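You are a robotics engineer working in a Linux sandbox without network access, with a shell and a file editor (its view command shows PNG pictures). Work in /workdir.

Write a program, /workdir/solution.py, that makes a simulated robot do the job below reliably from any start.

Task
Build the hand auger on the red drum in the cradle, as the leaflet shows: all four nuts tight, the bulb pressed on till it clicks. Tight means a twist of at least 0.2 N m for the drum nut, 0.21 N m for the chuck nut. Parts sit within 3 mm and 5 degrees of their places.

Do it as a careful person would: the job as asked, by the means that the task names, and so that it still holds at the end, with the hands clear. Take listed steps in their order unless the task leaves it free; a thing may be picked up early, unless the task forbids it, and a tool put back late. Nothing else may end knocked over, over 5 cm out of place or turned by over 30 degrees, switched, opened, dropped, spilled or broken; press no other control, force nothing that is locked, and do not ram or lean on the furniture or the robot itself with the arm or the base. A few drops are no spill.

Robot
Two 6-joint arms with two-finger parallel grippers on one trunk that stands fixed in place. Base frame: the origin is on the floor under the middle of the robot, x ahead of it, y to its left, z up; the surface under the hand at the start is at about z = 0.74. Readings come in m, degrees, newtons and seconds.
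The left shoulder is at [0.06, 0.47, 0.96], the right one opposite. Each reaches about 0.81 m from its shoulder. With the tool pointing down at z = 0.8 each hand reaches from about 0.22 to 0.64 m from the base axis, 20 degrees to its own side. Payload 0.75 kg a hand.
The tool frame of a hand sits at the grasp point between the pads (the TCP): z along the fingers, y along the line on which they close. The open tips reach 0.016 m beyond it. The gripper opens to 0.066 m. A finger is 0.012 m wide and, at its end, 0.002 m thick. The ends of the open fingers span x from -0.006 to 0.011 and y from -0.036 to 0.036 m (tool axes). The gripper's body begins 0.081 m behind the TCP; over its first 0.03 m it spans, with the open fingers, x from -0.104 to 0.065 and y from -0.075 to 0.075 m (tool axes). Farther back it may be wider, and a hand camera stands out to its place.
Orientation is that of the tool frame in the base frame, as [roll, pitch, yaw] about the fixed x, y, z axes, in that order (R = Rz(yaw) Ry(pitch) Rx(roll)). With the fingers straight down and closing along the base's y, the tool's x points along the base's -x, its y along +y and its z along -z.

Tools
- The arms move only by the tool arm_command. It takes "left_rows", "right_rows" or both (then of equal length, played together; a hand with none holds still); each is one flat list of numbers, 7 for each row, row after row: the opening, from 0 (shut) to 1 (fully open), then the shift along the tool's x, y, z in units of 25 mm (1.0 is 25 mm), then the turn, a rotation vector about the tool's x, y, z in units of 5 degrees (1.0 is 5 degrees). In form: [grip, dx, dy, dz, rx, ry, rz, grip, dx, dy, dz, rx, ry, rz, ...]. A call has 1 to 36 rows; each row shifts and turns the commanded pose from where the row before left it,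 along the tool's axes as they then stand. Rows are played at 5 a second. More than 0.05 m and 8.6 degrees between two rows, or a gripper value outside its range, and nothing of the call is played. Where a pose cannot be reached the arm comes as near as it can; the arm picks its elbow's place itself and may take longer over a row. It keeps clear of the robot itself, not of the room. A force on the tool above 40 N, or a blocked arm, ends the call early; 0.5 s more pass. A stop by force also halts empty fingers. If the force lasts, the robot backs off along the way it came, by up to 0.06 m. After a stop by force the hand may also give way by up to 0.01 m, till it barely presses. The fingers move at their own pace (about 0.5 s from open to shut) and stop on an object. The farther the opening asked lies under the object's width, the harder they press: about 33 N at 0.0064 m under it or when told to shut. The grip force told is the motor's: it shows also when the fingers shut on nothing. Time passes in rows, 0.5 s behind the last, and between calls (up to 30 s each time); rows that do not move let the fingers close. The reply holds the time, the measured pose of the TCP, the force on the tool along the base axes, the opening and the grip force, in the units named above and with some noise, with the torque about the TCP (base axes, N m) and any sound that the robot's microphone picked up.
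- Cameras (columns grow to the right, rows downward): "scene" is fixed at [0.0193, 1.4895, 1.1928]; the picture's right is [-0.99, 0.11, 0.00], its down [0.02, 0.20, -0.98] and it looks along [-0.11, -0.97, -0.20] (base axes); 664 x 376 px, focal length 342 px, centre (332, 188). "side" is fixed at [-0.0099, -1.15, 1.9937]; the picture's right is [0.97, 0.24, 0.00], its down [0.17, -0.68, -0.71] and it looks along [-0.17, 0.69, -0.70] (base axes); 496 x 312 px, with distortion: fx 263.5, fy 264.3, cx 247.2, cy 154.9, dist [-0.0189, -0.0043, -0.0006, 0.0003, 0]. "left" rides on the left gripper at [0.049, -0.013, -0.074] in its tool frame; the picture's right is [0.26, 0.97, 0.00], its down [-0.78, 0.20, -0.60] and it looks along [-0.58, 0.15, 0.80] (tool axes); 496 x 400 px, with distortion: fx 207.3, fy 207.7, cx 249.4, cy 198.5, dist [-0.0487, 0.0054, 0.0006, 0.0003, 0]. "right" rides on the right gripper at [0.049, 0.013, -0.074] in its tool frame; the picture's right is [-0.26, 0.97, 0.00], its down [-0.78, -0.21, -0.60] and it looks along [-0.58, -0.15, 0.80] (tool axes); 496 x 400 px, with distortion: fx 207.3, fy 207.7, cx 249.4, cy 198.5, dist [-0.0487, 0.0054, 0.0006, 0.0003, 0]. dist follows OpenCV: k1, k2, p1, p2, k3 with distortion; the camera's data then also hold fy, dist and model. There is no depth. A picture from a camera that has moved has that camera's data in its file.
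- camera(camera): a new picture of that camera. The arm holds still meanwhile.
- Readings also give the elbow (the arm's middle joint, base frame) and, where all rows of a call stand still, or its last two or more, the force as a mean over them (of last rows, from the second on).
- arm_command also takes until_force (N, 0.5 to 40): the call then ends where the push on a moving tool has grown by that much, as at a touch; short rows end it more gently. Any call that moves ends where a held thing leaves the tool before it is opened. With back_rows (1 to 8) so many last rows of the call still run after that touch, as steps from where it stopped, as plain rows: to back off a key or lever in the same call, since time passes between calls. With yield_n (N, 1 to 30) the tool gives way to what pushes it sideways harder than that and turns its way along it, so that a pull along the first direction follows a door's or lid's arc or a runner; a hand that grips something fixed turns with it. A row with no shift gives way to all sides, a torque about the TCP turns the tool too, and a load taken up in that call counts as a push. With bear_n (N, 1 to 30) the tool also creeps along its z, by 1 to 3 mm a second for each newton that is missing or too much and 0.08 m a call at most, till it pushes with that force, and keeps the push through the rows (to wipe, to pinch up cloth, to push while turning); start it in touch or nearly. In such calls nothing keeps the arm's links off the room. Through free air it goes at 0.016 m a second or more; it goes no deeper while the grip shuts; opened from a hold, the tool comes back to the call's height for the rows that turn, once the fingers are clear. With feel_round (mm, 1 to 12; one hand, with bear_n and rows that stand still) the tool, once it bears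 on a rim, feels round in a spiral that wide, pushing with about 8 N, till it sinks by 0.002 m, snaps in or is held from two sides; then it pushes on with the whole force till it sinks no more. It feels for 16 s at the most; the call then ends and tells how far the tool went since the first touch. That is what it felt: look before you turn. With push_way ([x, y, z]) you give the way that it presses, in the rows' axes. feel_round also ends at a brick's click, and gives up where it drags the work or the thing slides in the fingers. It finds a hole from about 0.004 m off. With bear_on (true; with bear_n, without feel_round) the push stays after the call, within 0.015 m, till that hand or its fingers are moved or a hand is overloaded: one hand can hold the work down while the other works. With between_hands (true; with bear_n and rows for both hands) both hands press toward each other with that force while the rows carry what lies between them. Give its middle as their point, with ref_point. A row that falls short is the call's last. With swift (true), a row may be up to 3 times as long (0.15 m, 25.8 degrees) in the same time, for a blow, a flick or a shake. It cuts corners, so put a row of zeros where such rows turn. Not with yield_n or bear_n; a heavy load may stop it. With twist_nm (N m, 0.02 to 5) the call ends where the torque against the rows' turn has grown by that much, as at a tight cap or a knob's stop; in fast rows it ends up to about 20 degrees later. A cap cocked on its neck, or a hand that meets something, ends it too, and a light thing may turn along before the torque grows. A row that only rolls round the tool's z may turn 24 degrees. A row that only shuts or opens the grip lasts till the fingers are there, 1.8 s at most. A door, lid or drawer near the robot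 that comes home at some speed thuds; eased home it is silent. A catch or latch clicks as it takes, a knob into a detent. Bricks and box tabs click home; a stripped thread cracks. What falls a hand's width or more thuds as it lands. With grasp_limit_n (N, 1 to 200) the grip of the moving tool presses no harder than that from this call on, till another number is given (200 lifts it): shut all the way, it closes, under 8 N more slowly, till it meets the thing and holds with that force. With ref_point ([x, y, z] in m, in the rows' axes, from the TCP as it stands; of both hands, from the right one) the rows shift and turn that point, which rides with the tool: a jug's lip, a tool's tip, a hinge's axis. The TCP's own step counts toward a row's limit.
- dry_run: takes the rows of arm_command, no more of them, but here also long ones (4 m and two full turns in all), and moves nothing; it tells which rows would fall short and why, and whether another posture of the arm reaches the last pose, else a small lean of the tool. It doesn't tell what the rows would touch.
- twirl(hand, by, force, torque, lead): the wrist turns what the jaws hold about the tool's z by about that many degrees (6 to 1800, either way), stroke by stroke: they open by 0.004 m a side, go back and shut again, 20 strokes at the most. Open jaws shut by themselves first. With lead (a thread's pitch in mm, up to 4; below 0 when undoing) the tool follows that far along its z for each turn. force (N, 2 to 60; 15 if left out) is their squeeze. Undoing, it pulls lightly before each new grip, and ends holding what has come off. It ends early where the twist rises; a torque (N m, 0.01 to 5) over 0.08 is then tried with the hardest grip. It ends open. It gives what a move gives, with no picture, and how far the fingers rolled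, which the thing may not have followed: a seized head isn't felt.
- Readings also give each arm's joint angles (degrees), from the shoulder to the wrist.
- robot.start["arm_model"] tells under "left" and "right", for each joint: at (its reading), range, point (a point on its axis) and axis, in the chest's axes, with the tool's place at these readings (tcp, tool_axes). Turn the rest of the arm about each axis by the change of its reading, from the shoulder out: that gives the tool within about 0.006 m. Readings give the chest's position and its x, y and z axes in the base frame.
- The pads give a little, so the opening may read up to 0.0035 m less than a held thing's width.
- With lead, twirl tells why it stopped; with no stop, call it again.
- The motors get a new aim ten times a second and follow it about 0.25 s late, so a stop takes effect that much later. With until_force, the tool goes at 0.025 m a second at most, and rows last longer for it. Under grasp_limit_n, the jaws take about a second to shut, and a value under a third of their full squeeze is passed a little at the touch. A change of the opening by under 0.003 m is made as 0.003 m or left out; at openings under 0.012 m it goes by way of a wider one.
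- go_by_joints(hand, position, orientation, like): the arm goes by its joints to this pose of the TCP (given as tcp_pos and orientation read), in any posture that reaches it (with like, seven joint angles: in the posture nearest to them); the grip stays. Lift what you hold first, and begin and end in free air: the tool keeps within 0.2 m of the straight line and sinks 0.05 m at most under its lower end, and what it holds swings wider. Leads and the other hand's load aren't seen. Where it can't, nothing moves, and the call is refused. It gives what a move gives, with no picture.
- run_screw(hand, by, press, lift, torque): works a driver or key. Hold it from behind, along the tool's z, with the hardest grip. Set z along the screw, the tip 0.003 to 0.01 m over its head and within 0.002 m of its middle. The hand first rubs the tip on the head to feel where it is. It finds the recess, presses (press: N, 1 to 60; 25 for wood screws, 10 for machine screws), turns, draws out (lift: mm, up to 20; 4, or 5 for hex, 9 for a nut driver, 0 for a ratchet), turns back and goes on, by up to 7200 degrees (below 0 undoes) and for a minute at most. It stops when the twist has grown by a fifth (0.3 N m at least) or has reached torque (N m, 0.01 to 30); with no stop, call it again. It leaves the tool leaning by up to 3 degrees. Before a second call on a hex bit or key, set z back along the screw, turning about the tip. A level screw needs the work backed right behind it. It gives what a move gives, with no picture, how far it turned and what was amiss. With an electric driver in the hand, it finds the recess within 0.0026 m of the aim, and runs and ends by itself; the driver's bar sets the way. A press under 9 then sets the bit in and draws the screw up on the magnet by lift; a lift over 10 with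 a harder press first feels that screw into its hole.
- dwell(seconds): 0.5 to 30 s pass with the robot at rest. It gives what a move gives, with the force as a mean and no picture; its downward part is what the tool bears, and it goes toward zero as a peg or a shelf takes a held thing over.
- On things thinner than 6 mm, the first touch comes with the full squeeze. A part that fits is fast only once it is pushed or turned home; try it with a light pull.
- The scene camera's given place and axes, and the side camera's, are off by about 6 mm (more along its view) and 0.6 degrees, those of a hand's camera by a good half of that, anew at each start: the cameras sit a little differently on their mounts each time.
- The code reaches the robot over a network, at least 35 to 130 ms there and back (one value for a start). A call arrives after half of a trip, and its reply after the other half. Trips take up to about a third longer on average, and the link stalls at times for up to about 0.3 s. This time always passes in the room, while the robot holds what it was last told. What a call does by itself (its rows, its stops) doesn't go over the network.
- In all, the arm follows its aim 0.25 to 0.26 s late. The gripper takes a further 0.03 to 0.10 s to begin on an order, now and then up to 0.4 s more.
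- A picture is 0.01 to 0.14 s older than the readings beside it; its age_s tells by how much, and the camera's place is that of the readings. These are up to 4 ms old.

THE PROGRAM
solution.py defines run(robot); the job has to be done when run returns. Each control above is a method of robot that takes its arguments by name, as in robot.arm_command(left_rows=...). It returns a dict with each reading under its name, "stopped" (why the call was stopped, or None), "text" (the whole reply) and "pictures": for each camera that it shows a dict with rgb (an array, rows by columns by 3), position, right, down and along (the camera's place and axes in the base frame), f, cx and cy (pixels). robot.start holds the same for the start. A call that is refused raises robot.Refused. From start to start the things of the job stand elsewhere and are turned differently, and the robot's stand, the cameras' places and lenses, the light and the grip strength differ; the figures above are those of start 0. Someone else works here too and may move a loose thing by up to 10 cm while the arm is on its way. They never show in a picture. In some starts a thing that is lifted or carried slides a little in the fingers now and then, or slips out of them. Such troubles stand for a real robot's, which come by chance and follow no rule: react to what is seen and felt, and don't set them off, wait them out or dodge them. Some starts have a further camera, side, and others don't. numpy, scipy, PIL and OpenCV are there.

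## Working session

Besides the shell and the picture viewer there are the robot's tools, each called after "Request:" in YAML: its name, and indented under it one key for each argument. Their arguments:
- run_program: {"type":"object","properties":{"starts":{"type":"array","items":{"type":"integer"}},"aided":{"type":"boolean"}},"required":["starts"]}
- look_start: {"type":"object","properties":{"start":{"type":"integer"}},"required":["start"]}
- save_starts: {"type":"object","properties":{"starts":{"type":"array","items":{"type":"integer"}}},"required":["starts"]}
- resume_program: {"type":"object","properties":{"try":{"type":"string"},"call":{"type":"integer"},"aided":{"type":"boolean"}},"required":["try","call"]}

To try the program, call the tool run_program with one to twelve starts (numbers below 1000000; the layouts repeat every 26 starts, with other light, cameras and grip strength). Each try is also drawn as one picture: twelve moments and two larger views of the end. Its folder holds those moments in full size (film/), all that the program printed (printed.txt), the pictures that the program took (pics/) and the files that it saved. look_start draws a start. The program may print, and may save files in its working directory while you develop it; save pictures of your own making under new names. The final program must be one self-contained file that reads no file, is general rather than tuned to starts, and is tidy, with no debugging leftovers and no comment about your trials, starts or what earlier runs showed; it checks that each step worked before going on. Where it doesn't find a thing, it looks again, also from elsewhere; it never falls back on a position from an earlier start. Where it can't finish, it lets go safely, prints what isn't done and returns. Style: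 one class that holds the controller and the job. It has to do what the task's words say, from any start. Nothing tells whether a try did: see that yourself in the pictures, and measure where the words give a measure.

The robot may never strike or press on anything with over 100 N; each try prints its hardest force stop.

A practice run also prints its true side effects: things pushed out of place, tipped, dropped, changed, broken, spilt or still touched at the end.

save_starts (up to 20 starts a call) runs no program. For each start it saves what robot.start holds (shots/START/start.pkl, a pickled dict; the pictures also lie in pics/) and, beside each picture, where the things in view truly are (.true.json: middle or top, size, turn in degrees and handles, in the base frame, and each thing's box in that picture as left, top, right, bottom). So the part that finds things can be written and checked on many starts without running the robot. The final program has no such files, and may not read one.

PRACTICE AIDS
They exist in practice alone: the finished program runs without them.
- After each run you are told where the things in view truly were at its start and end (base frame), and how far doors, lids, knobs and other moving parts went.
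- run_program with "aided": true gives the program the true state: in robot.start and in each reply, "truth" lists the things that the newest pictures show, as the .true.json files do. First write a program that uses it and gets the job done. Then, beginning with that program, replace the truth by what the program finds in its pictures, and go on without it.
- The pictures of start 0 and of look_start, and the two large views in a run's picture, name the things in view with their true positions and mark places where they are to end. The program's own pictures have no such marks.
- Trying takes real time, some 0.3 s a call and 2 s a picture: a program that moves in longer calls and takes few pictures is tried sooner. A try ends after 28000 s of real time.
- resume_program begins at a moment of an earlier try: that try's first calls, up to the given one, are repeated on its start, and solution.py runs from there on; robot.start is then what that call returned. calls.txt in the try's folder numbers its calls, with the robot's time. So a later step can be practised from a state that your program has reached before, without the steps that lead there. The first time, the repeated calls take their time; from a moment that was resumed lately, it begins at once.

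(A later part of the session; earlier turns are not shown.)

```bash
cd /workdir; wc -l dev/*.py | tail -40; cat dev/mk.sh; cat dev/job_1.py
```

```text
    74 dev/base.py
    34 dev/dbg.py
    27 dev/e1.py
    17 dev/e10.py
    18 dev/e11.py
     8 dev/e12.py
    26 dev/e13.py
    54 dev/e14.py
     2 dev/e15.py
    24 dev/e16.py
    18 dev/e2.py
    16 dev/e3.py
    15 dev/e4.py
    20 dev/e5.py
    29 dev/e6.py
     9 dev/e7.py
    21 dev/e8.py
    20 dev/e9.py
  2233 dev/full.py
   320 dev/geo.py
   100 dev/hand.py
   127 dev/harness.py
   211 dev/harness_old.py
   341 dev/job_0.py
   301 dev/job_1.py
   273 dev/job_2.py
   183 dev/job_3.py
   125 dev/job_4.py
    73 dev/job_5.py
    85 dev/kin.py
   937 dev/lib.py
   243 dev/scan.py
    45 dev/shapefit.py
   125 dev/shapes.py
    29 dev/sight.py
    35 dev/space.py
    59 dev/t1.py
  6277 total
#!/bin/sh
cd /workdir/dev
cat geo.py kin.py hand.py space.py shapes.py sight.py scan.py > lib.py
cat lib.py job_*.py > full.py
if [ -n "$1" ]; then cat full.py harness.py $1 > ../solution.py; fi

    # ------------------------------------------------------------ choosing grasps

    def stance(self, arm, paths, opening, space, tips=0.5 * MM, weight=0.0, push=0.0):
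        """The cost of taking the tool through each of some rows of poses; it is endless where that cannot be done."""
        tools, points = paths.reshape(-1, 4, 4), hand_points(arm.side, opening)
        strains = strain(backward(arm, pose(-arm.offsets[6:9]) @ tools) - arm.offsets[:6], weight, push)
        costs, tip = strains.reshape(paths.shape[:2]).max(1), points[:, 2] >= -0.005
        for part, least, enough, price in ((points[~tip][::30], 2.5 * MM, 0, 0), (points[tip], tips, 0.004, 100),
                                           (points[~tip], 2.5 * MM, 0.014, 130)):
            some = np.flatnonzero(costs < np.inf)
            if len(some):
                room = self.room(arm, paths[some].reshape(-1, 4, 4), part, space).reshape(len(some), -1).min(1)
                costs[some] += np.where(room < least, np.inf, price * np.maximum(enough - room, 0))
        return costs

    def grasp_costs(self, arm, way, places, wanted, space, margin=MARGIN):
        """The cost of each wanted grasp, by tilt and azimuth in the part's frame, for holding a part at all of some places."""
        wanted = wanted & way.clear & (abs((places[0] @ way.tools)[..., 2, 1]) < 0.2)
        costs = np.full(wanted.shape, np.inf)
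        costs[wanted] = self.stance(arm, np.array(places) @ way.tools[wanted][:, None], way.width + margin, space, weight=way.weight)
        return costs

    def table_costs(self, way, place, wanted, space):
        """The grasp costs of both arms for a part on the table."""
        places = [pose(UP * rise) @ place for rise in (0, HOVER / 2, HOVER)]
        return np.array([self.grasp_costs(arm, way, places, mask, space) for arm, mask in zip(self.arms, wanted)])

    def least_cost(self, thing, place, space):
        """The cost of the best grasp of any sort for a part on the table."""
        return min(self.table_costs(way, place, USUAL | (not upright(place)), space).min() for way in thing.kind.holds)

    def best_move(self, thing, way, starts, ends, target):
        """The cheapest arm and grasp for taking a part to a target, given the grasp costs at both ends."""
        later = (ends[:, :, None, :] + target.spin_cost(AZIMUTHS[None, :] - AZIMUTHS[:, None])).min(3)
        costs = starts + later + abs(TILTS - thing.kind.tilt)[:, None] / 30
        side, i, k = np.unravel_index(costs.argmin(), costs.shape)
        return Bag(cost=costs.min(), arm=self.arms[side], way=way, grasp=way.tools[i, k], target=target)

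    def plan(self, thing, goal, direct=True):
        """The best next move that takes a part toward a goal: straight there, or to a better place on the table."""
        holds, space = thing.kind.holds, self.space([thing])
        ends = np.array([self.grasp_costs(arm, holds[0], goal.places, USUAL[0], space, 0.004) for arm in self.arms])
        for graze in (0, 0.002):
            starts = [self.table_costs(way, thing.place, [True, True], space + np.float32(graze)) for way in holds]
            if np.min(starts) < np.inf:
                break
        best = self.best_move(thing, holds[0], starts[0], ends if direct else ends + np.inf, goal)
        for place in self.resting_places(thing, space) if best.cost > 4.5 and np.min(starts) < np.inf else ():
            rest = self.goal(thing, place, 0.0, HOVER)
            onward = self.best_move(thing, holds[0], self.table_costs(holds[0], place, USUAL | (not upright(place)), space), ends, goal)
            for way, start in zip(holds, starts):
                wanted = (start < np.inf).any(2, keepdims=True)
                move = self.best_move(thing, way, start, self.table_costs(way, place, wanted, space), rest)
                move.cost += min(onward.cost, 30) + 2 + (way is not holds[0]) + bool(way.aside)
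                best = min(best, move, key=lambda option: option.cost)
            if best.cost < np.min(starts) + 5.5:
                break
        return best

    @staticmethod
    def goal(thing, place, low, high):
        """A place for a part, reached from between two heights above it, with the cost of its being turned there."""
        period = (thing.kind.period or 5) if upright(place) else 360
        return Bag(place=place, places=[pose(UP * rise) @ place for rise in (low, high)],
                   spin_cost=lambda turned: np.where(abs(wrap(turned, period)) < 2.5, 0.0, np.inf))

    def resting_places(self, thing, space):
        """Clear places on the table where both hands get at a part, the best first."""
        radius = thing.kind.posts[0, 2]
        inland = (distance_transform_edt(self.table) * GRID_STEP > radius + 0.03) & (SPOTS[..., 0] > 0.28)
        spots = SPOTS[::5, ::5][inland[::5, ::5]] + UP * TABLE
        room = gaps(space, spots) - radius
        far = np.max([np.linalg.norm((spots - arm.shoulder)[:, :2], axis=1) for arm in self.arms], 0)
        chosen = []
        for k in np.argsort(10 * np.maximum(far, 0.52) - 30 * room):
            if room[k] > 0.022 and far[k] < 0.75 and len(chosen) < 4 and all(np.linalg.norm(spots[k] - other) > 0.05 for other in chosen):
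                chosen.append(spots[k])
        yaws = (-60, 120, -30, 150, 60, -120, 0, 180, 90, -90) if thing.kind.period == 360 else (0,)
        places = [pose(spot, turn('z', yaw)) for spot in chosen for yaw in yaws]
        if not upright(thing.place):
            places += [pose(spot + UP * radius, turn('z', yaw) @ turn('y', 90)) for spot in chosen[:2] for yaw in (140, -40, -140)]
        return [place for place in places if gaps(space, carry(place, post_points(thing.kind.posts))).min() > 0.011]

    # ------------------------------------------------------------ handling parts

    @staticmethod
    def confirm(thing, views, reach, least):
        """Fits a part's place to the views of the hand that is about to grip it; tells whether the last one shows it there."""
        found = refine(thing.kind, thing.place, views, reach)
        if found.scores[-1] > least:
            thing.place = found.place
        return found.scores[-1] > least

    @staticmethod
    def regrasped(thing, change):
        """The motion, in the tool's frame, of a held part that shifts and turns between the pads."""
        pivot = pose(thing.hold.pad)
        return nudged(pivot, change) @ inverse(pivot)

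    @staticmethod
    def slip(thing, one, other):
        """How far two grasps of a part differ; a degree counts as half a millimetre."""
        return np.linalg.norm(carry(other @ inverse(one), thing.hold.pad) - thing.hold.pad) + apart(one, other)[1] * 0.5 * MM

    def fit_grasp(self, arm, shots):
        """Fits how the held part sits in the fingers, also where it has slid, swung or spun in them; tells how far it has.

        Each shot is a view, the tool's pose in its camera's frame, and what else may hide the part there.
        """
        thing, down = arm.held, -self.tool(arm)[2, :3] * [1, 0, 1]

        def items(grasp):
            return [(view, thing.kind.shape, eye @ grasp, screens) for view, eye, screens in shots]

        def promise(grasp):
            return np.mean([edge_score(item[0], contour(*item, 4)) for item in items(grasp)]) - 5 * self.slip(thing, thing.taken, grasp)

        def fitted(grasp):
            found = fit(lambda x: items(self.regrasped(thing, x) @ grasp),
                        [1.5 * MM, 0.5 * MM, 1.5 * MM, 0.7, 1.5, 0.7], (5, 4, 3, 2, 1.5, 1.5))
            grasp = self.regrasped(thing, found.x) @ grasp
            return Bag(score=max(found.scores), grasp=grasp, merit=found.score - 5 * self.slip(thing, thing.taken, grasp))

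        def bettered(best, guesses, gain):
            other = max(map(fitted, sorted(guesses, key=promise)[-3:]), key=lambda found: found.merit)
            return other if other.merit > best.merit + gain and other.score > CLEARLY else best

        best = fitted(thing.grasp)
        if best.score < 0.75 and not thing.kind.period:
            best = bettered(best, [self.regrasped(thing, np.r_[0, 0, 0, tip * np.cross(down, [0, 1, 0]) + [0, swing, 0]]) @ best.grasp
                                   for tip, swing in product(range(-16, 17, 4), range(-12, 13, 4))], 0.1)
        if best.score < 0.7:
            best = bettered(best, [self.regrasped(thing, np.r_[down * slide * MM, 0, swing, 0]) @ thing.grasp
                                   for slide, swing in product(range(-20, 21, 2), range(-24, 25, 4))], 0.08)
        if thing.kind.period:
            best = bettered(best, [best.grasp @ pose(rotation=turn('z', yaw)) for yaw in np.arange(-15, 16, 1.5)], 0.01)
        moved, thing.grasp, thing.score = self.slip(thing, thing.grasp, best.grasp), best.grasp, best.score
        return moved

    def gauge_grasp(self, arm):
        view = self.look(arm)
        return self.fit_grasp(arm, [(view, inverse(view.mount), view.screens)])

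    def pick(self, thing, move, least):
        """Grips a part and lifts it; tells whether it was still where it had been seen, by some least score of its edges."""
        arm, way, grasp = move.arm, move.way, move.grasp
        self.park(self.other(arm))
        self.set_grip(arm, way.width + MARGIN, 0)
        self.travel(arm, pose(UP * HOVER) @ thing.place @ grasp)
        views = [self.look(arm)]
        if not self.confirm(thing, views, 0.007, least):
            return False
        self.line(arm, pose(UP * (0.008 if way.aside else 0.004)) @ thing.place @ grasp, 0.01)
        views.append(self.look(arm))
        if not self.confirm(thing, views, 0.003, least):
            self.lift(arm, HOVER)
            return False
        self.settle(arm, thing.place @ grasp, way.pad, MM, MM, 4)
        thing.hold, thing.grasp = way, inverse(self.tool(arm)) @ thing.place
        thing.grasp[1, 3] -= carry(thing.grasp @ grasp, way.pad)[1]
        thing.taken = thing.grasp
        self.set_grip(arm, 0, 4)
        if abs(arm.opening - way.width + MM) < 0.004:
            arm.held = thing
        else:
            self.set_grip(arm, way.width + MARGIN)
        self.lift(arm, 0.03, 0.008)
        if arm.held and self.gauge_grasp(arm) > 0.01:
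            self.put_back(arm)
        return bool(arm.held)

    def bring(self, arm, goal):
        """Carries the held part to above a goal, turned as suits the arm; tells by how much it is turned."""
        thing, turns = arm.held, pose(rotation=np.array([turn('z', azimuth) for azimuth in AZIMUTHS]))
        for _ in range(3):
            paths = np.array(goal.places) @ (turns @ inverse(thing.grasp))[:, None]
            costs = goal.spin_cost(AZIMUTHS) + self.stance(arm, paths, thing.hold.width + 0.004, self.space(), -2 * MM, thing.kind.weight)
            if costs.min() == np.inf:
                break
            self.travel(arm, paths[costs.argmin(), 1], 0.028)
            if self.gauge_grasp(arm) < 0.005:
                return turns[costs.argmin()]
        raise Trouble(f'the {thing.kind.name} sits badly in the fingers')

    def lower(self, arm, goal, point, stage=0.015):
        """Lowers the tool upright onto a pose in stages; tells how far above it something stopped it."""
        above = -self.miss(arm, goal, point)[2]
        while above > MM:
            aim = above - stage if above > 1.3 * stage else 0
            path = self.straight(arm, pose(UP * above) @ goal, pose(UP * aim) @ goal, stage / 3)
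            self.follow(arm, path, gain=0)
            start, above = above, -self.miss(arm, goal, point)[2]
            if aim == 0 or above - aim > max(4 * MM, 0.4 * (start - aim)):
                break
            self.rebase(arm, path[-1], 0.5)
        return above

    def release(self, arm, place, margin=0.008):
        """Lets go of the held part, which is now at a place, and lifts the hand off it."""
        thing, arm.held = arm.held, None
        thing.place = place
        self.drive(arm, [(arm.q, 0.0)])
        self.set_grip(arm, thing.hold.width + margin)
        self.lift(arm, 0.035)

    def stand(self, arm, place):
        """Lowers the held part onto the table, and lets go of it."""
        for _ in range(3):
            if self.lower(arm, pose(-UP * 0.007) @ place @ inverse(arm.held.grasp), arm.held.hold.pad, 0.012) < 0.016:
                break
        self.release(arm, place)

    def put_back(self, arm, cost=lambda place: 0):
        """Stands the held part where it was taken from, or else in another clear place; costly places come last."""
        thing = arm.held
        for place in sorted([thing.place] + self.resting_places(thing, self.space()), key=cost):
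            try:
                return self.stand(arm, place @ self.bring(arm, self.goal(thing, place, 0.0, HOVER)))
            except Trouble:
                if not arm.held:
                    raise
        place = self.tool(arm) @ thing.grasp
        self.travel(arm, pose(thing.place[:3, 3] + UP * HOVER - place[:3, 3]) @ self.tool(arm), 0.028)
        return self.stand(arm, pose(thing.place[:3, 3], place[:3, :3]))

    def fetch(self, thing, goal, direct=True):
        """Gets a part into the fingers of an arm that can take it to a goal, by way of the table where it must.

        If it is not to go there directly, it is only moved to a better place.
        """
        for attempt in range(7):
            self.find(thing)
            move = self.plan(thing, goal, direct)
            if move.cost == np.inf and not direct:
                break
            if move.cost == np.inf:
                self.rake_out(thing)
            elif self.pick(thing, move, 0.8 * thing.kind.least / (1 + attempt / 3)):
                if move.target is not goal:
                    self.put_back(move.arm, lambda place: np.linalg.norm(place - move.target.place) + 9 * (place is thing.place))
                if move.target is goal or not direct:
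                    return move.arm
        raise Trouble(f'the {thing.kind.name} could not be picked up')

    def plan_rake(self, thing, rake):
        """The cost of the best stroke of the pistol grip's handle that frees a part, the grip's places on it and the part's last."""
        space, best, ends = self.space([thing, rake]), (np.inf, [], None), {}
        *middle, radius, foot, _ = posts_of(thing.kind, thing.place)[0]
        start, body = np.array([*middle, min(foot, thing.place[2, 3])]), post_points(GRIP.posts)
        for arm, way, bend, face in product(self.arms, range(0, 360, 5), (0, -1.5, 1.5, -3, 3), RAKE_FACES):
            step, costs, places, room = pose([0.01, 0, 0], turn('z', bend)), np.where(USUAL[0], 0.0, np.inf), [], 0.008
            spot = pose(start, turn('z', way)) @ inverse(step)
            while len(places) < 18 and (len(places) < 2 or gaps(space, spot[:3, 3] + UP * 0.004) > radius - 0.005):
                places.append(spot @ pose([-radius, 0, MM]) @ face)
                room = min(room, gaps(space, carry(places[-1], body)).min())
                costs = np.maximum(costs, self.grasp_costs(arm, GRIP.holds[0], places[-1:], (costs < np.inf) & (room > 0), space, 0.004))
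                if costs.min() == np.inf:
                    break
                end, cell = pose(spot[:3, 3] - start) @ thing.place, tuple(spot[:2, 3].round(2))
                if cell not in ends:
                    ends[cell] = self.least_cost(thing, end, space)
                best = min(best, (ends[cell] + costs.min() - 200 * room, list(places), end), key=lambda stroke: stroke[0])
                spot = spot @ step
        return best

    def rake_out(self, thing):
        """Pushes a small part that the fingers cannot get at into the open, with the handle of the pistol grip."""
        rake = next(part for part in self.parts if part.kind is GRIP)
        cost, places, end = self.plan_rake(thing, rake) if rake.seat is None and thing.kind.bulk < GRIP.bulk else (np.inf, [], None)
        if cost == np.inf:
            raise Trouble(f'there is no way to grip the {thing.kind.name}')
        goal = self.goal(rake, places[0], 0.0, 0.03)
        goal.places += places[1:]
        arm = self.fetch(rake, goal)
        self.bring(arm, goal)
        shift = pose((self.inspect(arm).site - self.drum.place)[:3, 3])
        tools = [shift @ place @ inverse(rake.grasp) for place in places]
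        self.line(arm, pose(UP * 0.003) @ tools[0], 0.01)
        self.settle(arm, tools[0], carry(rake.grasp, [0.1, 0, 0]), MM, MM, 3)
        for tool in tools[1:] + tools[-3:0:-2] + [tools[0], pose(UP * 0.03) @ tools[0]]:
            self.line(arm, tool, 0.006)
        thing.place, space = end, self.space([thing])
        self.put_back(arm, lambda place: max(self.least_cost(thing, end, stamp(space.copy(), posts_of(GRIP, place))), 3))

    def hemmed_in(self, thing, earlier):
        """Whether a part will be hard to grip once some earlier ones are built in."""
        space = self.space([thing, *earlier])
        for part in earlier:
            stamp(space, posts_of(part.kind, self.drum.place @ part.step.seat))
        return self.table_costs(thing.kind.holds[0], thing.place, [True, True], space).min() > 4

    def gather(self):
        """Moves the small parts that will be hard to get at later to better places, as far as that can be done now."""
        loose = [thing for thing in self.parts if thing.seat is None]
        for k, thing in enumerate(loose):
            if thing.kind.bulk < COIL.bulk and thing.place is not None and self.hemmed_in(thing, loose[:k]):
                try:
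                    self.fetch(thing, self.target(thing), False)
                except Trouble:
                    self.recover()
```

```bash
cd /workdir; cat dev/job_2.py dev/job_3.py
```

```text
    # ------------------------------------------------------------ putting parts on the drum

    def add(self, thing, seat):
        """Counts a part as built in, at a place in the drum's frame."""
        thing.seat, thing.place = seat, self.drum.place @ seat

    def built(self, but):
        """The shape of what has been built, without the coil."""
        return [solid for thing in self.things if thing.seat is not None and thing.kind is not COIL and thing is not but
                for solid in placed(thing.kind.shape, thing.seat)]

    def post_witness(self, arm, target):
        """Brings the other hand's camera to where it sees a point from the side; tells that arm, or None."""
        other, space = self.other(arm), self.space(hand=arm)
        self.set_grip(other, OPENING, 0)
        ahead = heading(self.tool(arm)[:3, 1]) - 90
        for swing in sorted((-30, -15, 0, 15, 30), key=lambda s: abs(wrap(heading(target - other.shoulder) + s - ahead - 90, 180))):
            tool = self.vantage(other, target, swing, 42, 0, np.array([-0.02, 0, 0.085]), space)
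            if tool is not None and np.linalg.norm(tool[:3, 3] - target) < 0.2:
                self.travel(other, tool, alone=False)
                return other
        return None

    def inspect(self, arm, witness=None, part=None):
        """Fits the drum's place as an arm reckons it and the cable's place in the drum.

        With them goes the held part's place in the fingers, or else the seat of a part that has been put on.
        """
        views = [self.look(looker) for looker in (arm, witness) if looker]
        tool, shape, thing, middle = self.tool(arm), self.built(part), arm.held, pose(self.drum.place[:3, 3] + UP * 0.1)
        coil = next((other for other in self.things if other.kind is COIL and other.seat is not None), None)
        fingers = [(FINGERS[k], tool @ pose([0, side * arm.opening / 2, 0])) for k, side in enumerate((1, -1))]

        def layout(x):
            drum, items = nudged(self.drum.place, x), []
            bodies = [(shape, drum)] + ([(CABLE, drum @ pose([*x[6:8], coil.seat[2, 3]]))] if coil else [])
            bodies += [(thing.kind.shape, tool @ self.regrasped(thing, x[8:14]) @ thing.grasp)] if thing else []
            bodies += [(part.kind.shape, drum @ nudged(part.seat, x[8:14]))] if part else []
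            for view in views:
                eye = inverse(view.pose if view.arm is arm else nudged(middle, x[14:]) @ inverse(middle) @ view.pose)
                seen = [(solids, eye @ place) for solids, place in bodies]
                screens = view.screens + [(solids, eye @ place) for solids, place in fingers if view.arm is not arm]
                items += [(view, *body, screens + [other for other in seen if other is not body]) for body in seen]
            return items

        loose = [0.3 * MM, 0.3 * MM, 3 * MM, 0.3, 0.3, 3] if part else [MM, 0.4 * MM, MM, 0.5, 1, 0.5]
        slack = min(CABLE_SLACK.get(other.kind.name, 2 * MM) for other in self.things if other.seat is not None)
        spread = [2 * MM] * 3 + [0.4, 0.4, 2] + [slack] * 2 + loose + [3 * MM] * 3 + [0.5] * 3
        start, found = np.zeros(20), None
        start[6:8] = np.clip(coil.seat[:2, 3], -slack, slack) if coil else 0
        if witness:
            view, solids, place, screens = next(item for item in layout(start) if item[0].arm is witness)
            shift = best_shift(view, contour(view, solids, place, screens, 4), 14)[0]
            start[14:17] = -view.pose[:3, :2] @ shift * place[2, 3] / view.focal[0]
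        for yaw in (0, -2.5, 2.5):
            start[5] = yaw
            result = fit(layout, spread, (7, 5, 3, 2, 1.5, 1.5), start)
            found = result if found is None or result.scores[0] > found.scores[0] else found
            if found.scores[0] > 0.6:
                break
        if part and part.kind is GRIP:
            found = max((fit(layout, spread, (4, 3, 2, 1.5), found.x + yaw * np.eye(20)[13]) for yaw in (0, -4, 4)),
                        key=lambda result: result.scores[-1])
        if thing:
            own = [(item, score) for item, score in zip(layout(found.x), found.scores) if item[1] is thing.kind.shape]
            thing.grasp, thing.score = self.regrasped(thing, found.x[8:14]) @ thing.grasp, max(score for _, score in own)
            if thing.score < 0.6:
                self.fit_grasp(arm, [(view, place @ inverse(thing.grasp), screens) for (view, _, place, screens), _ in own])
        if part:
            self.add(part, nudged(part.seat, found.x[8:14] * [0, 0, 1, 0, 0, 1]))
        if coil:
            self.add(coil, pose([*found.x[6:8], coil.seat[2, 3]]))
        found.site = nudged(self.drum.place, found.x)
        return found

    def on_cable(self, seat):
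        """A seat moved sideways onto the cable."""
        coil = next(thing for thing in self.things if thing.kind is COIL)
        return pose([*coil.seat[:2, 3], seat[2, 3]], seat[:3, :3])

    def dock(self, arm, witness, seat, level, depth, cable=False, mouth=0.0, turning=(0.5, 0.5, 0.5)):
        """Lines the held part up above a level where it meets something, and lowers it past that by some depth.

        The seat is its place in the drum's frame, the level a height above that, and the mouth the height on the part that
        meets the other thing. It tells the tool's pose for the part on its seat.
        """
        thing, site, doubts = arm.held, self.drum.place, 0
        for attempt, offset in enumerate(SEARCH):
            if attempt or -self.miss(arm, site @ seat @ inverse(thing.grasp), PAD)[2] > level + 0.012:
                self.line(arm, pose(UP * (level + 0.006)) @ site @ seat @ inverse(thing.grasp), 0.012)
                if self.gauge_grasp(arm) > 0.003:
                    self.line(arm, pose(UP * (level + 0.006)) @ site @ seat @ inverse(thing.grasp), 0.012)
            grasp, site = thing.grasp, self.inspect(arm, witness).site
            doubts += thing.score < CLEARLY
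            if doubts > 1:
                raise Trouble(f'it is not clear how the {thing.kind.name} sits in the fingers')
            if thing.score < CLEARLY or self.slip(thing, grasp, thing.grasp) > 0.004:
                continue
            seat = self.on_cable(seat) if cable else seat
            goal, point = site @ seat @ inverse(thing.grasp), carry(thing.grasp, UP * mouth)
            goal = pose(turn('z', heading(goal[:3, 1]) - 90) @ offset) @ goal
            self.settle(arm, pose(UP * (level + 0.003)) @ goal, point, 0.4 * MM, turning=turning)
            if self.lower(arm, pose(UP * (level - depth)) @ goal, point, 0.005) < min(depth - 0.004, 0.008):
                return goal
        raise Trouble(f'the {thing.kind.name} does not go on')

    def target(self, thing):
        """The goal of a part on the drum; the pistol grip can be turned there later, but hardly from behind a far drum."""
        goal = self.goal(thing, self.drum.place @ thing.step.seat, thing.step.low, thing.step.high)
        if thing.kind is GRIP:
            far = min(np.hypot(*(self.drum.place[:2, 3] - arm.shoulder[:2])) for arm in self.arms) > 0.545
            goal.spin_cost = lambda turned: abs(wrap(turned)) / 35 + (abs(wrap(turned)) > 2.5) + 5 * far * (wrap(turned) > 32)
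        return goal

    def present(self, thing):
        """Fetches a part and holds it above its seat; tells the arm, and the seat turned as the part is."""
        goal = self.target(thing)
        arm = self.fetch(thing, goal)
        return arm, thing.step.seat @ self.bring(arm, goal)

    def seated(self, thing, seat, slack=0.0025):
        """Looks whether a part sits at a seat or within some slack of it; if so it counts as built in."""
        place = thing.place
        for side in (0, 40):
            self.add(thing, seat)
            if self.view_work(thing, side).scores[-1] > CLEARLY and abs(thing.seat[2, 3] - seat[2, 3]) < slack:
                self.add(thing, pose([*thing.seat[:2, 3], seat[2, 3]], thing.seat[:3, :3] if thing.kind is GRIP else seat[:3, :3]))
                return True
        thing.place, thing.seat = place, None
        return False

    def let_be(self, arm, seat, margin=0.008, slack=0.0025):
        """Lets go of the held part on the drum and checks that it has got to its seat."""
        thing, thuds = arm.held, self.thuds
        self.release(arm, self.drum.place @ seat, margin)
        if self.thuds > thuds or not self.seated(thing, seat, slack):
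            thing.place = None
            raise Trouble(f'the {thing.kind.name} does not sit in its place')

    def seat_coil(self, thing):
        arm, seat = self.present(thing)
        tool, foot = self.drum.place @ seat @ inverse(thing.grasp), thing.grasp[:3, 3]
        for attempt in range(5):
            self.line(arm, pose(UP * 0.03) @ tool, 0.008)
            self.gauge_grasp(arm)
            tool = pose(polar(1.5 * MM * (attempt > 1), 120 * attempt)) @ self.drum.place @ seat @ inverse(thing.grasp)
            self.settle(arm, pose(UP * 0.026) @ tool, foot, 0.7 * MM, 2 * MM)
            if self.lower(arm, pose(-UP * 0.004) @ tool, foot, 0.012) < 0.014:
                return self.let_be(arm, seat, 0.025, 0.004)
        raise Trouble('the coil does not go into the drum')

    def seat_cover(self, thing):
        arm, seat = self.present(thing)
        witness = self.post_witness(arm, self.drum.place[:3, 3] + UP * 0.07)
        tool = self.dock(arm, witness, seat, 0.13, 0.055, True, 0.06)
        self.lower(arm, pose(UP * 0.035) @ tool, thing.grasp[:3, 3])
        tool = self.dock(arm, witness, seat, 0.0205, 0.01, turning=(0.5, 0.5, 1.5))
        if self.lower(arm, pose(-UP * 0.004) @ tool, thing.grasp[:3, 3], 0.008) > 0.007:
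            raise Trouble('the cover does not go down onto the drum')
        self.let_be(arm, np.eye(4), 0.012)

    def slide_on(self, thing):
        """Puts a part over the cable and slides it down to its seat."""
        arm, seat = self.present(thing)
        witness = self.post_witness(arm, self.drum.place[:3, 3] + UP * (thing.step.level - 0.015))
        tool = self.dock(arm, witness, seat, thing.step.level - seat[2, 3], 0.009, thing.kind is COLLET)
        body, space = hand_points(arm.side, thing.kind.width + 0.008), self.space()
        heights = np.arange(0, thing.step.low, 0.002)
        low = next((z for z in heights if clearance(space, pose(UP * z) @ tool[None], body) > 2 * MM), thing.step.low)
        self.lower(arm, pose(UP * (low or -0.004)) @ tool, thing.grasp[:3, 3], 0.012)
        self.let_be(arm, pose(UP * 0.006 * (thing.kind is CHUCK)) @ seat, slack=0.004 if thing.kind is CHUCK else 0.003)

    def plan_swing(self, thing):
        """The arm, the poses of its shut fingers and the angle for the next push on the pistol grip's handle."""
        now, space, best = heading(thing.seat[:3, 0]), self.space([thing]), (np.inf,)
        whole = wrap(HANDLE - now)
        sweeps = set(np.clip(whole, [-100, -40], [100, 40]))
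        for back, sweep, radius, arm in product((0.027, 0.048), sweeps, (0.085, 0.105, 0.055), self.arms):
            start, end = np.degrees(np.arcsin(np.array([back, 0.017]) / radius))
            points = [carry(self.drum.place, polar(radius, now + np.sign(sweep) * angle, thing.seat[2, 3] + 0.0385 - 0.17 * radius))
                      for angle in np.linspace(-start, abs(sweep) - end, 3 + int(abs(sweep) / 5))]
            ahead = heading(self.drum.place[:3, 3] - arm.shoulder)
            for swing, tilt in product(range(-80, 81, 20), (10, 25, 40, 55, 70)):
                path = np.array([hand_at(point, TIP, ahead + swing, tilt) for point in points])
                cost = abs(whole - sweep) / 30 + tilt / 50 + 20 * abs(radius - 0.09) + 200 * (back - 0.027)
                if cost < best[0] and misses(carry(inverse(thing.place) @ path[0], hand_points(arm.side, 0)), GRIP.posts):
                    best = min(best, (cost + self.stance(arm, path[None], 0, space)[0], arm, path, sweep), key=lambda way: way[0])
        if best[0] == np.inf:
            raise Trouble('the handle of the pistol grip is out of reach')
        return best[1:]

    def swing_handle(self, thing):
        """Pushes the pistol grip's handle round with the shut fingers till it points as in the leaflet."""
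        for attempt in range(10):
            self.view_work(thing, 0, np.array([0.055, 0, 0.025]), (15, 25, 35, 50))
            if abs(wrap(HANDLE - heading(thing.seat[:3, 0]))) < 2 + 0.2 * attempt:
                return
            arm, path, sweep = self.plan_swing(thing)
            self.set_grip(arm, 0, 0)
            self.travel(arm, pose(UP * 0.025) @ path[0])
            self.line(arm, path[0], 0.01)
            self.settle(arm, path[0], TIP, MM, tries=2)
            self.follow(arm, [self.joints(arm, tool) for tool in path[1:]], 0.008)
            self.line(arm, pose(UP * 0.025 + 0.004 * unit((path[-2] - path[-1])[:3, 3])) @ self.tool(arm), 0.012)
            self.add(thing, thing.seat @ pose(rotation=turn('z', sweep)))
        raise Trouble('the pistol grip does not point as in the leaflet')

    def view_work(self, thing, side, point=np.zeros(3), tilts=(35, 50, 20)):
        """Looks at a point of a part that has been put on, from ahead or else from some degrees to the side, and fits its seat."""
        target, space = carry(thing.place, point), self.space()
        arms = sorted(self.arms, key=lambda arm: np.linalg.norm(arm.shoulder - target) + 0.1 * arm.parked)
        for swings, arm, tilt in product(((side, -side, 20, -20), (0, 45, -45, 70, -70)), arms, tilts):
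            tool = first_of(self.vantage(arm, target, swing, tilt, 0, np.array([-0.02, 0, 0.1]), space) for swing in swings)
            if tool is not None:
                self.set_grip(arm, OPENING, 0)
                self.travel(arm, tool)
                return self.inspect(arm, part=thing)
        raise Trouble(f'the {thing.kind.name} cannot be looked at')

    def bear(self, arm, tool, point, forces, give):
        """Pushes down at a pose with growing forces till something snaps; tells whether it did, or None if the tool slid off."""
        q, snapped = self.joints(arm, tool), False
        for force in forces:
            self.drive(arm, [(q, -UP * (force - 2)), (q, -UP * force)], 2)
            miss = self.miss(arm, tool, point)
            snapped = any(sound in self.reply['text'] for sound in ('snap', 'click'))
            if snapped or np.linalg.norm(miss[:3]) > give:
                snapped = snapped or None
                break
        self.drive(arm, [(arm.q, -UP * force * share) for share in (0.6, 0.3, 0)])
        return snapped

    def set_bulb(self, thing):
        """Sets the bulb on the cable's end, and tries with a light push that it is borne there."""
        arm, seat = self.present(thing)
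        witness = self.post_witness(arm, self.drum.place[:3, 3] + UP * (CABLE_TOP - 0.02))
        for _ in range(3):
            tool = self.dock(arm, witness, seat, CABLE_TOP - seat[2, 3], 0.006, True)
            if self.bear(arm, pose(UP * 0.0025) @ tool, thing.grasp[:3, 3], (3, 5), 0.008) is not None:
                return self.let_be(arm, self.on_cable(pose(UP * 0.0025) @ seat), slack=0.006)
            self.line(arm, pose(UP * 0.022) @ tool, 0.008)
            self.gauge_grasp(arm)
        raise Trouble('the bulb does not go onto the cable')

    def press_bulb(self, thing):
        """Pushes on the bulb's top with the shut fingertips till it clicks."""
        if thing.seat is None:
            self.set_bulb(thing)
        top, best = UP * BULB.shape[0].outline[-1, 1], (np.inf,)
        for arm, swing, tilt in product(self.arms, (0, -25, 25), (15, 25, 35, 45, 55)):
            azimuth = heading(thing.place[:3, 3] - arm.shoulder) + swing
            path = np.array([hand_at(carry(thing.place, top) + UP * rise, TIP, azimuth, tilt) for rise in (0, 0.03)])
            cost = self.stance(arm, path[None], 0, self.space([thing]))[0] + tilt / 40 + abs(swing) / 50
            best = min(best, (cost, arm, azimuth, tilt), key=lambda way: way[0])
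        if best[0] == np.inf:
            raise Trouble('the bulb is out of reach')
        _, arm, azimuth, tilt = best
        for _ in range(3):
            self.set_grip(arm, 0.03, 0)
            self.travel(arm, hand_at(carry(thing.place, top) + UP * 0.012, TIP, azimuth, tilt))
            site = self.inspect(arm, self.post_witness(arm, thing.place[:3, 3]), thing).site
            tool = hand_at(carry(site @ thing.seat, top), TIP, azimuth, tilt)
            self.set_grip(arm, 0, 0)
            self.settle(arm, pose(UP * 0.004) @ tool, TIP, 0.7 * MM)
            snapped = self.bear(arm, tool, TIP, range(4, 31, 3), 0.006)
            self.line(arm, pose(UP * 0.025) @ tool, 0.01)
            if snapped:
                return self.add(thing, self.on_cable(thing.step.seat))
            if not self.seated(thing, thing.seat, 0.006):
                thing.place = None
                break
        raise Trouble('the bulb does not click on')

    # ------------------------------------------------------------ turning nuts

    def start_nut(self, thing):
        """Sets a drum nut on its stud, where it slides down to the start of its thread, and runs it down."""
        if thing.seat is None:
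            arm, seat = self.present(thing)
            self.dock(arm, None, seat, 0.015, 0.012)
            self.let_be(arm, pose(UP * 0.0055) @ thing.step.seat, 0.006, 0.003)
        self.roll_nut(thing)

    def plan_roll(self, thing):
        """The arm, and the facing, lean and side of a finger's flank, that best roll a drum nut along its rim."""
        top = carry(self.drum.place, [*thing.seat[:2, 3], STUD_TOP])
        outward, best = heading(top - self.drum.place[:3, 3]), (np.inf,)
        ways = list(product(outward + np.arange(-60, 61, 5), np.outer((-1, 1), (30, 35, 40, 44, 48, 52, 56)).ravel(), (1, -1)))
        paths = np.array([[flank_at(top + polar(NUT.width / 2, facing) + polar(along, facing - 90), facing, lean, side)
                           for along in flank_span(lean)] for facing, lean, side in ways])
        for arm in self.arms:
            costs = self.stance(arm, paths, 0, self.space([thing]), push=3)
            costs += [3 * abs(np.cos(np.radians(facing - heading(top - arm.shoulder)))) + abs(abs(lean) - 48) / 20
                      for facing, lean, _ in ways]
            best = min(best, (costs.min(), arm, *ways[costs.argmin()]), key=lambda way: way[0])
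        if best[0] == np.inf:
            raise Trouble('a drum nut is out of reach')
        return best[1:]

    def roll_nut(self, thing):
        """Runs a drum nut down its stud by stroking its rim with the flank of the shut fingers."""
        arm, facing, lean, side = self.plan_roll(thing)
        first, last = flank_span(lean)
        site, push, inset = self.drum.place, -polar(5.5, facing), 0.2 * (last - first)

        def tool(along, gap, rise=0.0):
            top = carry(site, [*thing.seat[:2, 3], STUD_TOP + rise])
            return flank_at(top + polar(NUT.width / 2 + gap, facing) + polar(along, facing - 90), facing, lean, side)

        def stroke(start, end):
            steps = [(start, 0.005, 0.0), (start, -0.002, push / 2)] + [(along, -0.002, push) for along in np.linspace(start, end, 4)]
            steps += [(end, 0.003, 0.0), (end, 0.005, 0.0), ((start + end) / 2, 0.005, 0.0)]
            return [(self.joints(arm, tool(along, gap)), force) for along, gap, force in steps]

        self.park(self.other(arm))
        self.set_grip(arm, 0, 0)
        rounds = [0.0] * int(np.clip(thing.seat[2, 3] - NUT_SEAT - 0.0007, 0, 0.0043) / 0.00085) + [inset] * int(0.34 / (last - first - inset))
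        for _ in range(3):
            self.travel(arm, tool(last, 0.008, 0.025))
            site = self.inspect(arm, part=thing).site
            self.line(arm, tool(last, 0.007), 0.01)
            self.settle(arm, tool(last, 0.005), FLANK * [1, side, 1], MM, tries=2)
            while rounds and self.drive(arm, 3 * (steps := stroke(first + rounds[0], last - rounds[0]))):
                self.rebase(arm, steps[-1][0], 0.3)
                rounds.pop(0)
            self.line(arm, tool(first, 0.01, 0.025), 0.012)
            if not rounds:
                return self.add(thing, pose([*thing.seat[:2, 3], NUT_SEAT]))
        raise Trouble('a drum nut does not run down')

    def plan_pinch(self, thing, middle, shortest, longest, tips):
        """The cost, arm, tilt, lean and azimuths of the best clockwise stroke of the fingers about an upright axis.

        It shuns strokes that would wedge a tilted finger in between a drum nut and the cover.
        """
        best, space, small = Bag(cost=np.inf), self.space([thing]), thing.kind is NUT
        for lean, arm, tilt in product((0, -21, 21, -29, 29) if small else (0,), self.arms, (0, 8, 16, 25, 32, 39, 45, 50)):
            if best.cost < abs(lean) / 10:
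                break
            azimuths = heading(middle - arm.shoulder) + np.arange(150, -151, -3)
            tools = np.array([pinch_at(middle, azimuth, tilt, lean) if small else hand_at(middle, PAD, azimuth, tilt)
                              for azimuth in azimuths])
            costs = self.stance(arm, np.stack([tools, pose(UP * 0.03) @ tools], 1), thing.kind.width + 0.005, space, tips)
            costs += small * (abs(wrap(azimuths - heading(middle - self.drum.place[:3, 3]) - 90)) < 45) * tilt / 6
            for count in range(shortest // 3 + 1, longest // 3 + 2):
                worst = np.lib.stride_tricks.sliding_window_view(costs, count).max(1)
                cost = worst.min() + tilt / 30 + abs(lean) / 28 + 4 * np.log(longest / (3 * count - 3))
                if cost < best.cost:
                    best = Bag(cost=cost, arm=arm, tilt=tilt, lean=lean, azimuths=azimuths[worst.argmin():][:count])
        return best

    def twist(self, arm):
        """The clockwise twist on what the fingers hold, from the last joint's torque."""
        along = self.tool(arm)[:3, 2]
        return (self.reply[arm.name + '_ft_torque'] @ along + 0.07) / along[2]

    def stroke(self, arm, path, push, rows):
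        """Turns the hand along some joint readings; tells the twist felt after each few rows."""
        twists = np.full(-(-len(path) // rows), -np.inf)
        for k in range(len(twists)):
            if not self.drive(arm, [(q, push) for q in path[k * rows:][:rows]]):
                break
            twists[k] = self.twist(arm)
        return twists

    def wrench(self, arm, thing, path, push, rows, idle):
        """Grips a nut and turns it, till the twist is ample or the fingers lose it.

        It tells the twists beyond the idle ones, and by how much the fingers were farther apart at the end than the nut is wide.
        """
        self.set_grip(arm, 0, 3)
        twists = []
        while len(twists) < len(idle) and max(twists, default=0) < 0.36 and arm.opening > thing.kind.width - 0.003:
            twist = self.stroke(arm, path[len(twists) * rows:][:rows], push, rows)[0] - idle[len(twists)]
            twists.append(twist if arm.opening > thing.kind.width - 0.003 else 0.0)
        excess = arm.opening - thing.kind.width
        self.set_grip(arm, thing.kind.width + 0.008)
        return twists or [0.0], excess

    def tighten_nut(self, thing):
        """Tightens a drum nut with the fingertips; where the cover is in their way, they slide down it to the nut.

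        Leaning fingers that go too deep catch the lug as well, which shows in their opening; that twist does not count.
        It tells whether the nut has borne the twist that is asked for.
        """
        top = carry(self.drum.place, [*thing.seat[:2, 3], STUD_TOP])
        deep, shallow = self.plan_pinch(thing, top - UP * 0.008, 9, 27, MM), self.plan_pinch(thing, top - UP * 0.0025, 9, 27, -MM)
        way, depth, push = (shallow, 0.005, -3 * UP) if shallow.cost + 1.5 < deep.cost else (deep, 0.007, 0.0)
        if way.cost == np.inf:
            raise Trouble('a drum nut is out of reach')
        arm, azimuths = way.arm, np.linspace(way.azimuths[0], way.azimuths[-1], len(way.azimuths) // 2 + 2)
        leaning = way is deep and way.lean != 0
        depth -= leaning * 0.003 * (way.lean / 29) ** 2
        clear, least = 0.033 * abs(np.sin(np.radians(way.lean))), int(100 / (azimuths[0] - azimuths[-1])) + (way.tilt > 20)

        def tool(azimuth, rise):
            return pinch_at(top + UP * rise, azimuth, way.tilt, way.lean)

        def path(rise):
            return [self.joints(arm, tool(azimuth, rise)) for azimuth in azimuths[1:]]

        self.park(self.other(arm))
        self.set_grip(arm, NUT.width + 0.008, 0)
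        self.travel(arm, tool(azimuths[0], clear + 0.012))
        peaks, idle = [], self.stroke(arm, path(clear + 0.012), 0.0, 1)
        while len(peaks) < least or len(peaks) < least + 3 and sorted(peaks)[-3] < 0.25:
            self.line(arm, tool(azimuths[0], clear + 0.007), 0.01)
            top = carry(self.inspect(arm, part=thing).site, [*thing.seat[:2, 3], STUD_TOP])
            self.add(thing, pose([*thing.seat[:2, 3], NUT_SEAT]))
            if len(peaks) == least and max(peaks) < 0.15:
                break
            self.settle(arm, tool(azimuths[0], clear + 0.003), TIP, 0.7 * MM, tries=3)
            self.drive(arm, [(self.joints(arm, tool(azimuths[0], rise)), push) for rise in (clear / 2 - MM, -depth, -depth)])
            if leaning:
                self.settle(arm, tool(azimuths[0], -depth), TIP, MM, 0.8 * MM, 2)
            twists, excess = self.wrench(arm, thing, path(-depth), push, 1, idle)
            self.lift(arm, clear + depth + 0.008, 0.008)
            peaks.append(0.0 if leaning and excess > 0.4 * MM else max(twists))
            depth += leaning * 1.2 * MM * (int(excess < -0.003) - int(excess > 0.4 * MM))
        self.lift(arm, 0.02)
        return sorted(peaks)[-2] > 0.2

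    def fasten_nut(self, thing):
        for _ in range(3):
            if self.tighten_nut(thing):
                return
            self.roll_nut(thing)
        raise Trouble('a drum nut does not get tight')

    def screw_chuck(self, thing):
        """Screws the chuck nut down, stroke by stroke, till it is tight."""
        middle = self.drum.place[:3, 3] + UP * (SHOULDER + 0.02)
        way = self.plan_pinch(thing, middle, 30, 180, 2 * MM)
        if way.cost == np.inf:
            raise Trouble('the chuck nut is out of reach')
        arm, tilt, azimuths, turned, hard = way.arm, way.tilt, way.azimuths[::2], 0, 0
        self.park(self.other(arm))
        self.set_grip(arm, CHUCK.width + 0.012, 0)
        self.travel(arm, hand_at(middle + UP * 0.03, PAD, azimuths[0], tilt))
        self.line(arm, hand_at(middle, PAD, azimuths[0], tilt), 0.012)
        middle = carry(self.inspect(arm, part=thing).site, UP * (SHOULDER + 0.02))
        path, rows, idle = [self.joints(arm, hand_at(middle, PAD, azimuth, tilt)) for azimuth in azimuths], 3, None
        while hard < 3 and turned < 3500:
            self.settle(arm, self.tool(arm, path[0]), PAD, MM, tries=2)
            if idle is None:
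                idle = self.stroke(arm, path[1:], 0.0, rows)
                done = len(path)
            else:
                twists = self.wrench(arm, thing, path[1:], -1.5 * UP, rows, idle)[0]
                done, hard = rows * len(twists), hard + 1 if np.percentile(twists, 70) > 0.17 else 0
            self.follow(arm, path[:done][::-1])
            turned += 6 * done
        self.lift(arm, 0.03)
        if hard < 3 or not self.seated(thing, thing.step.seat):
            raise Trouble('the chuck nut does not get tight')
```

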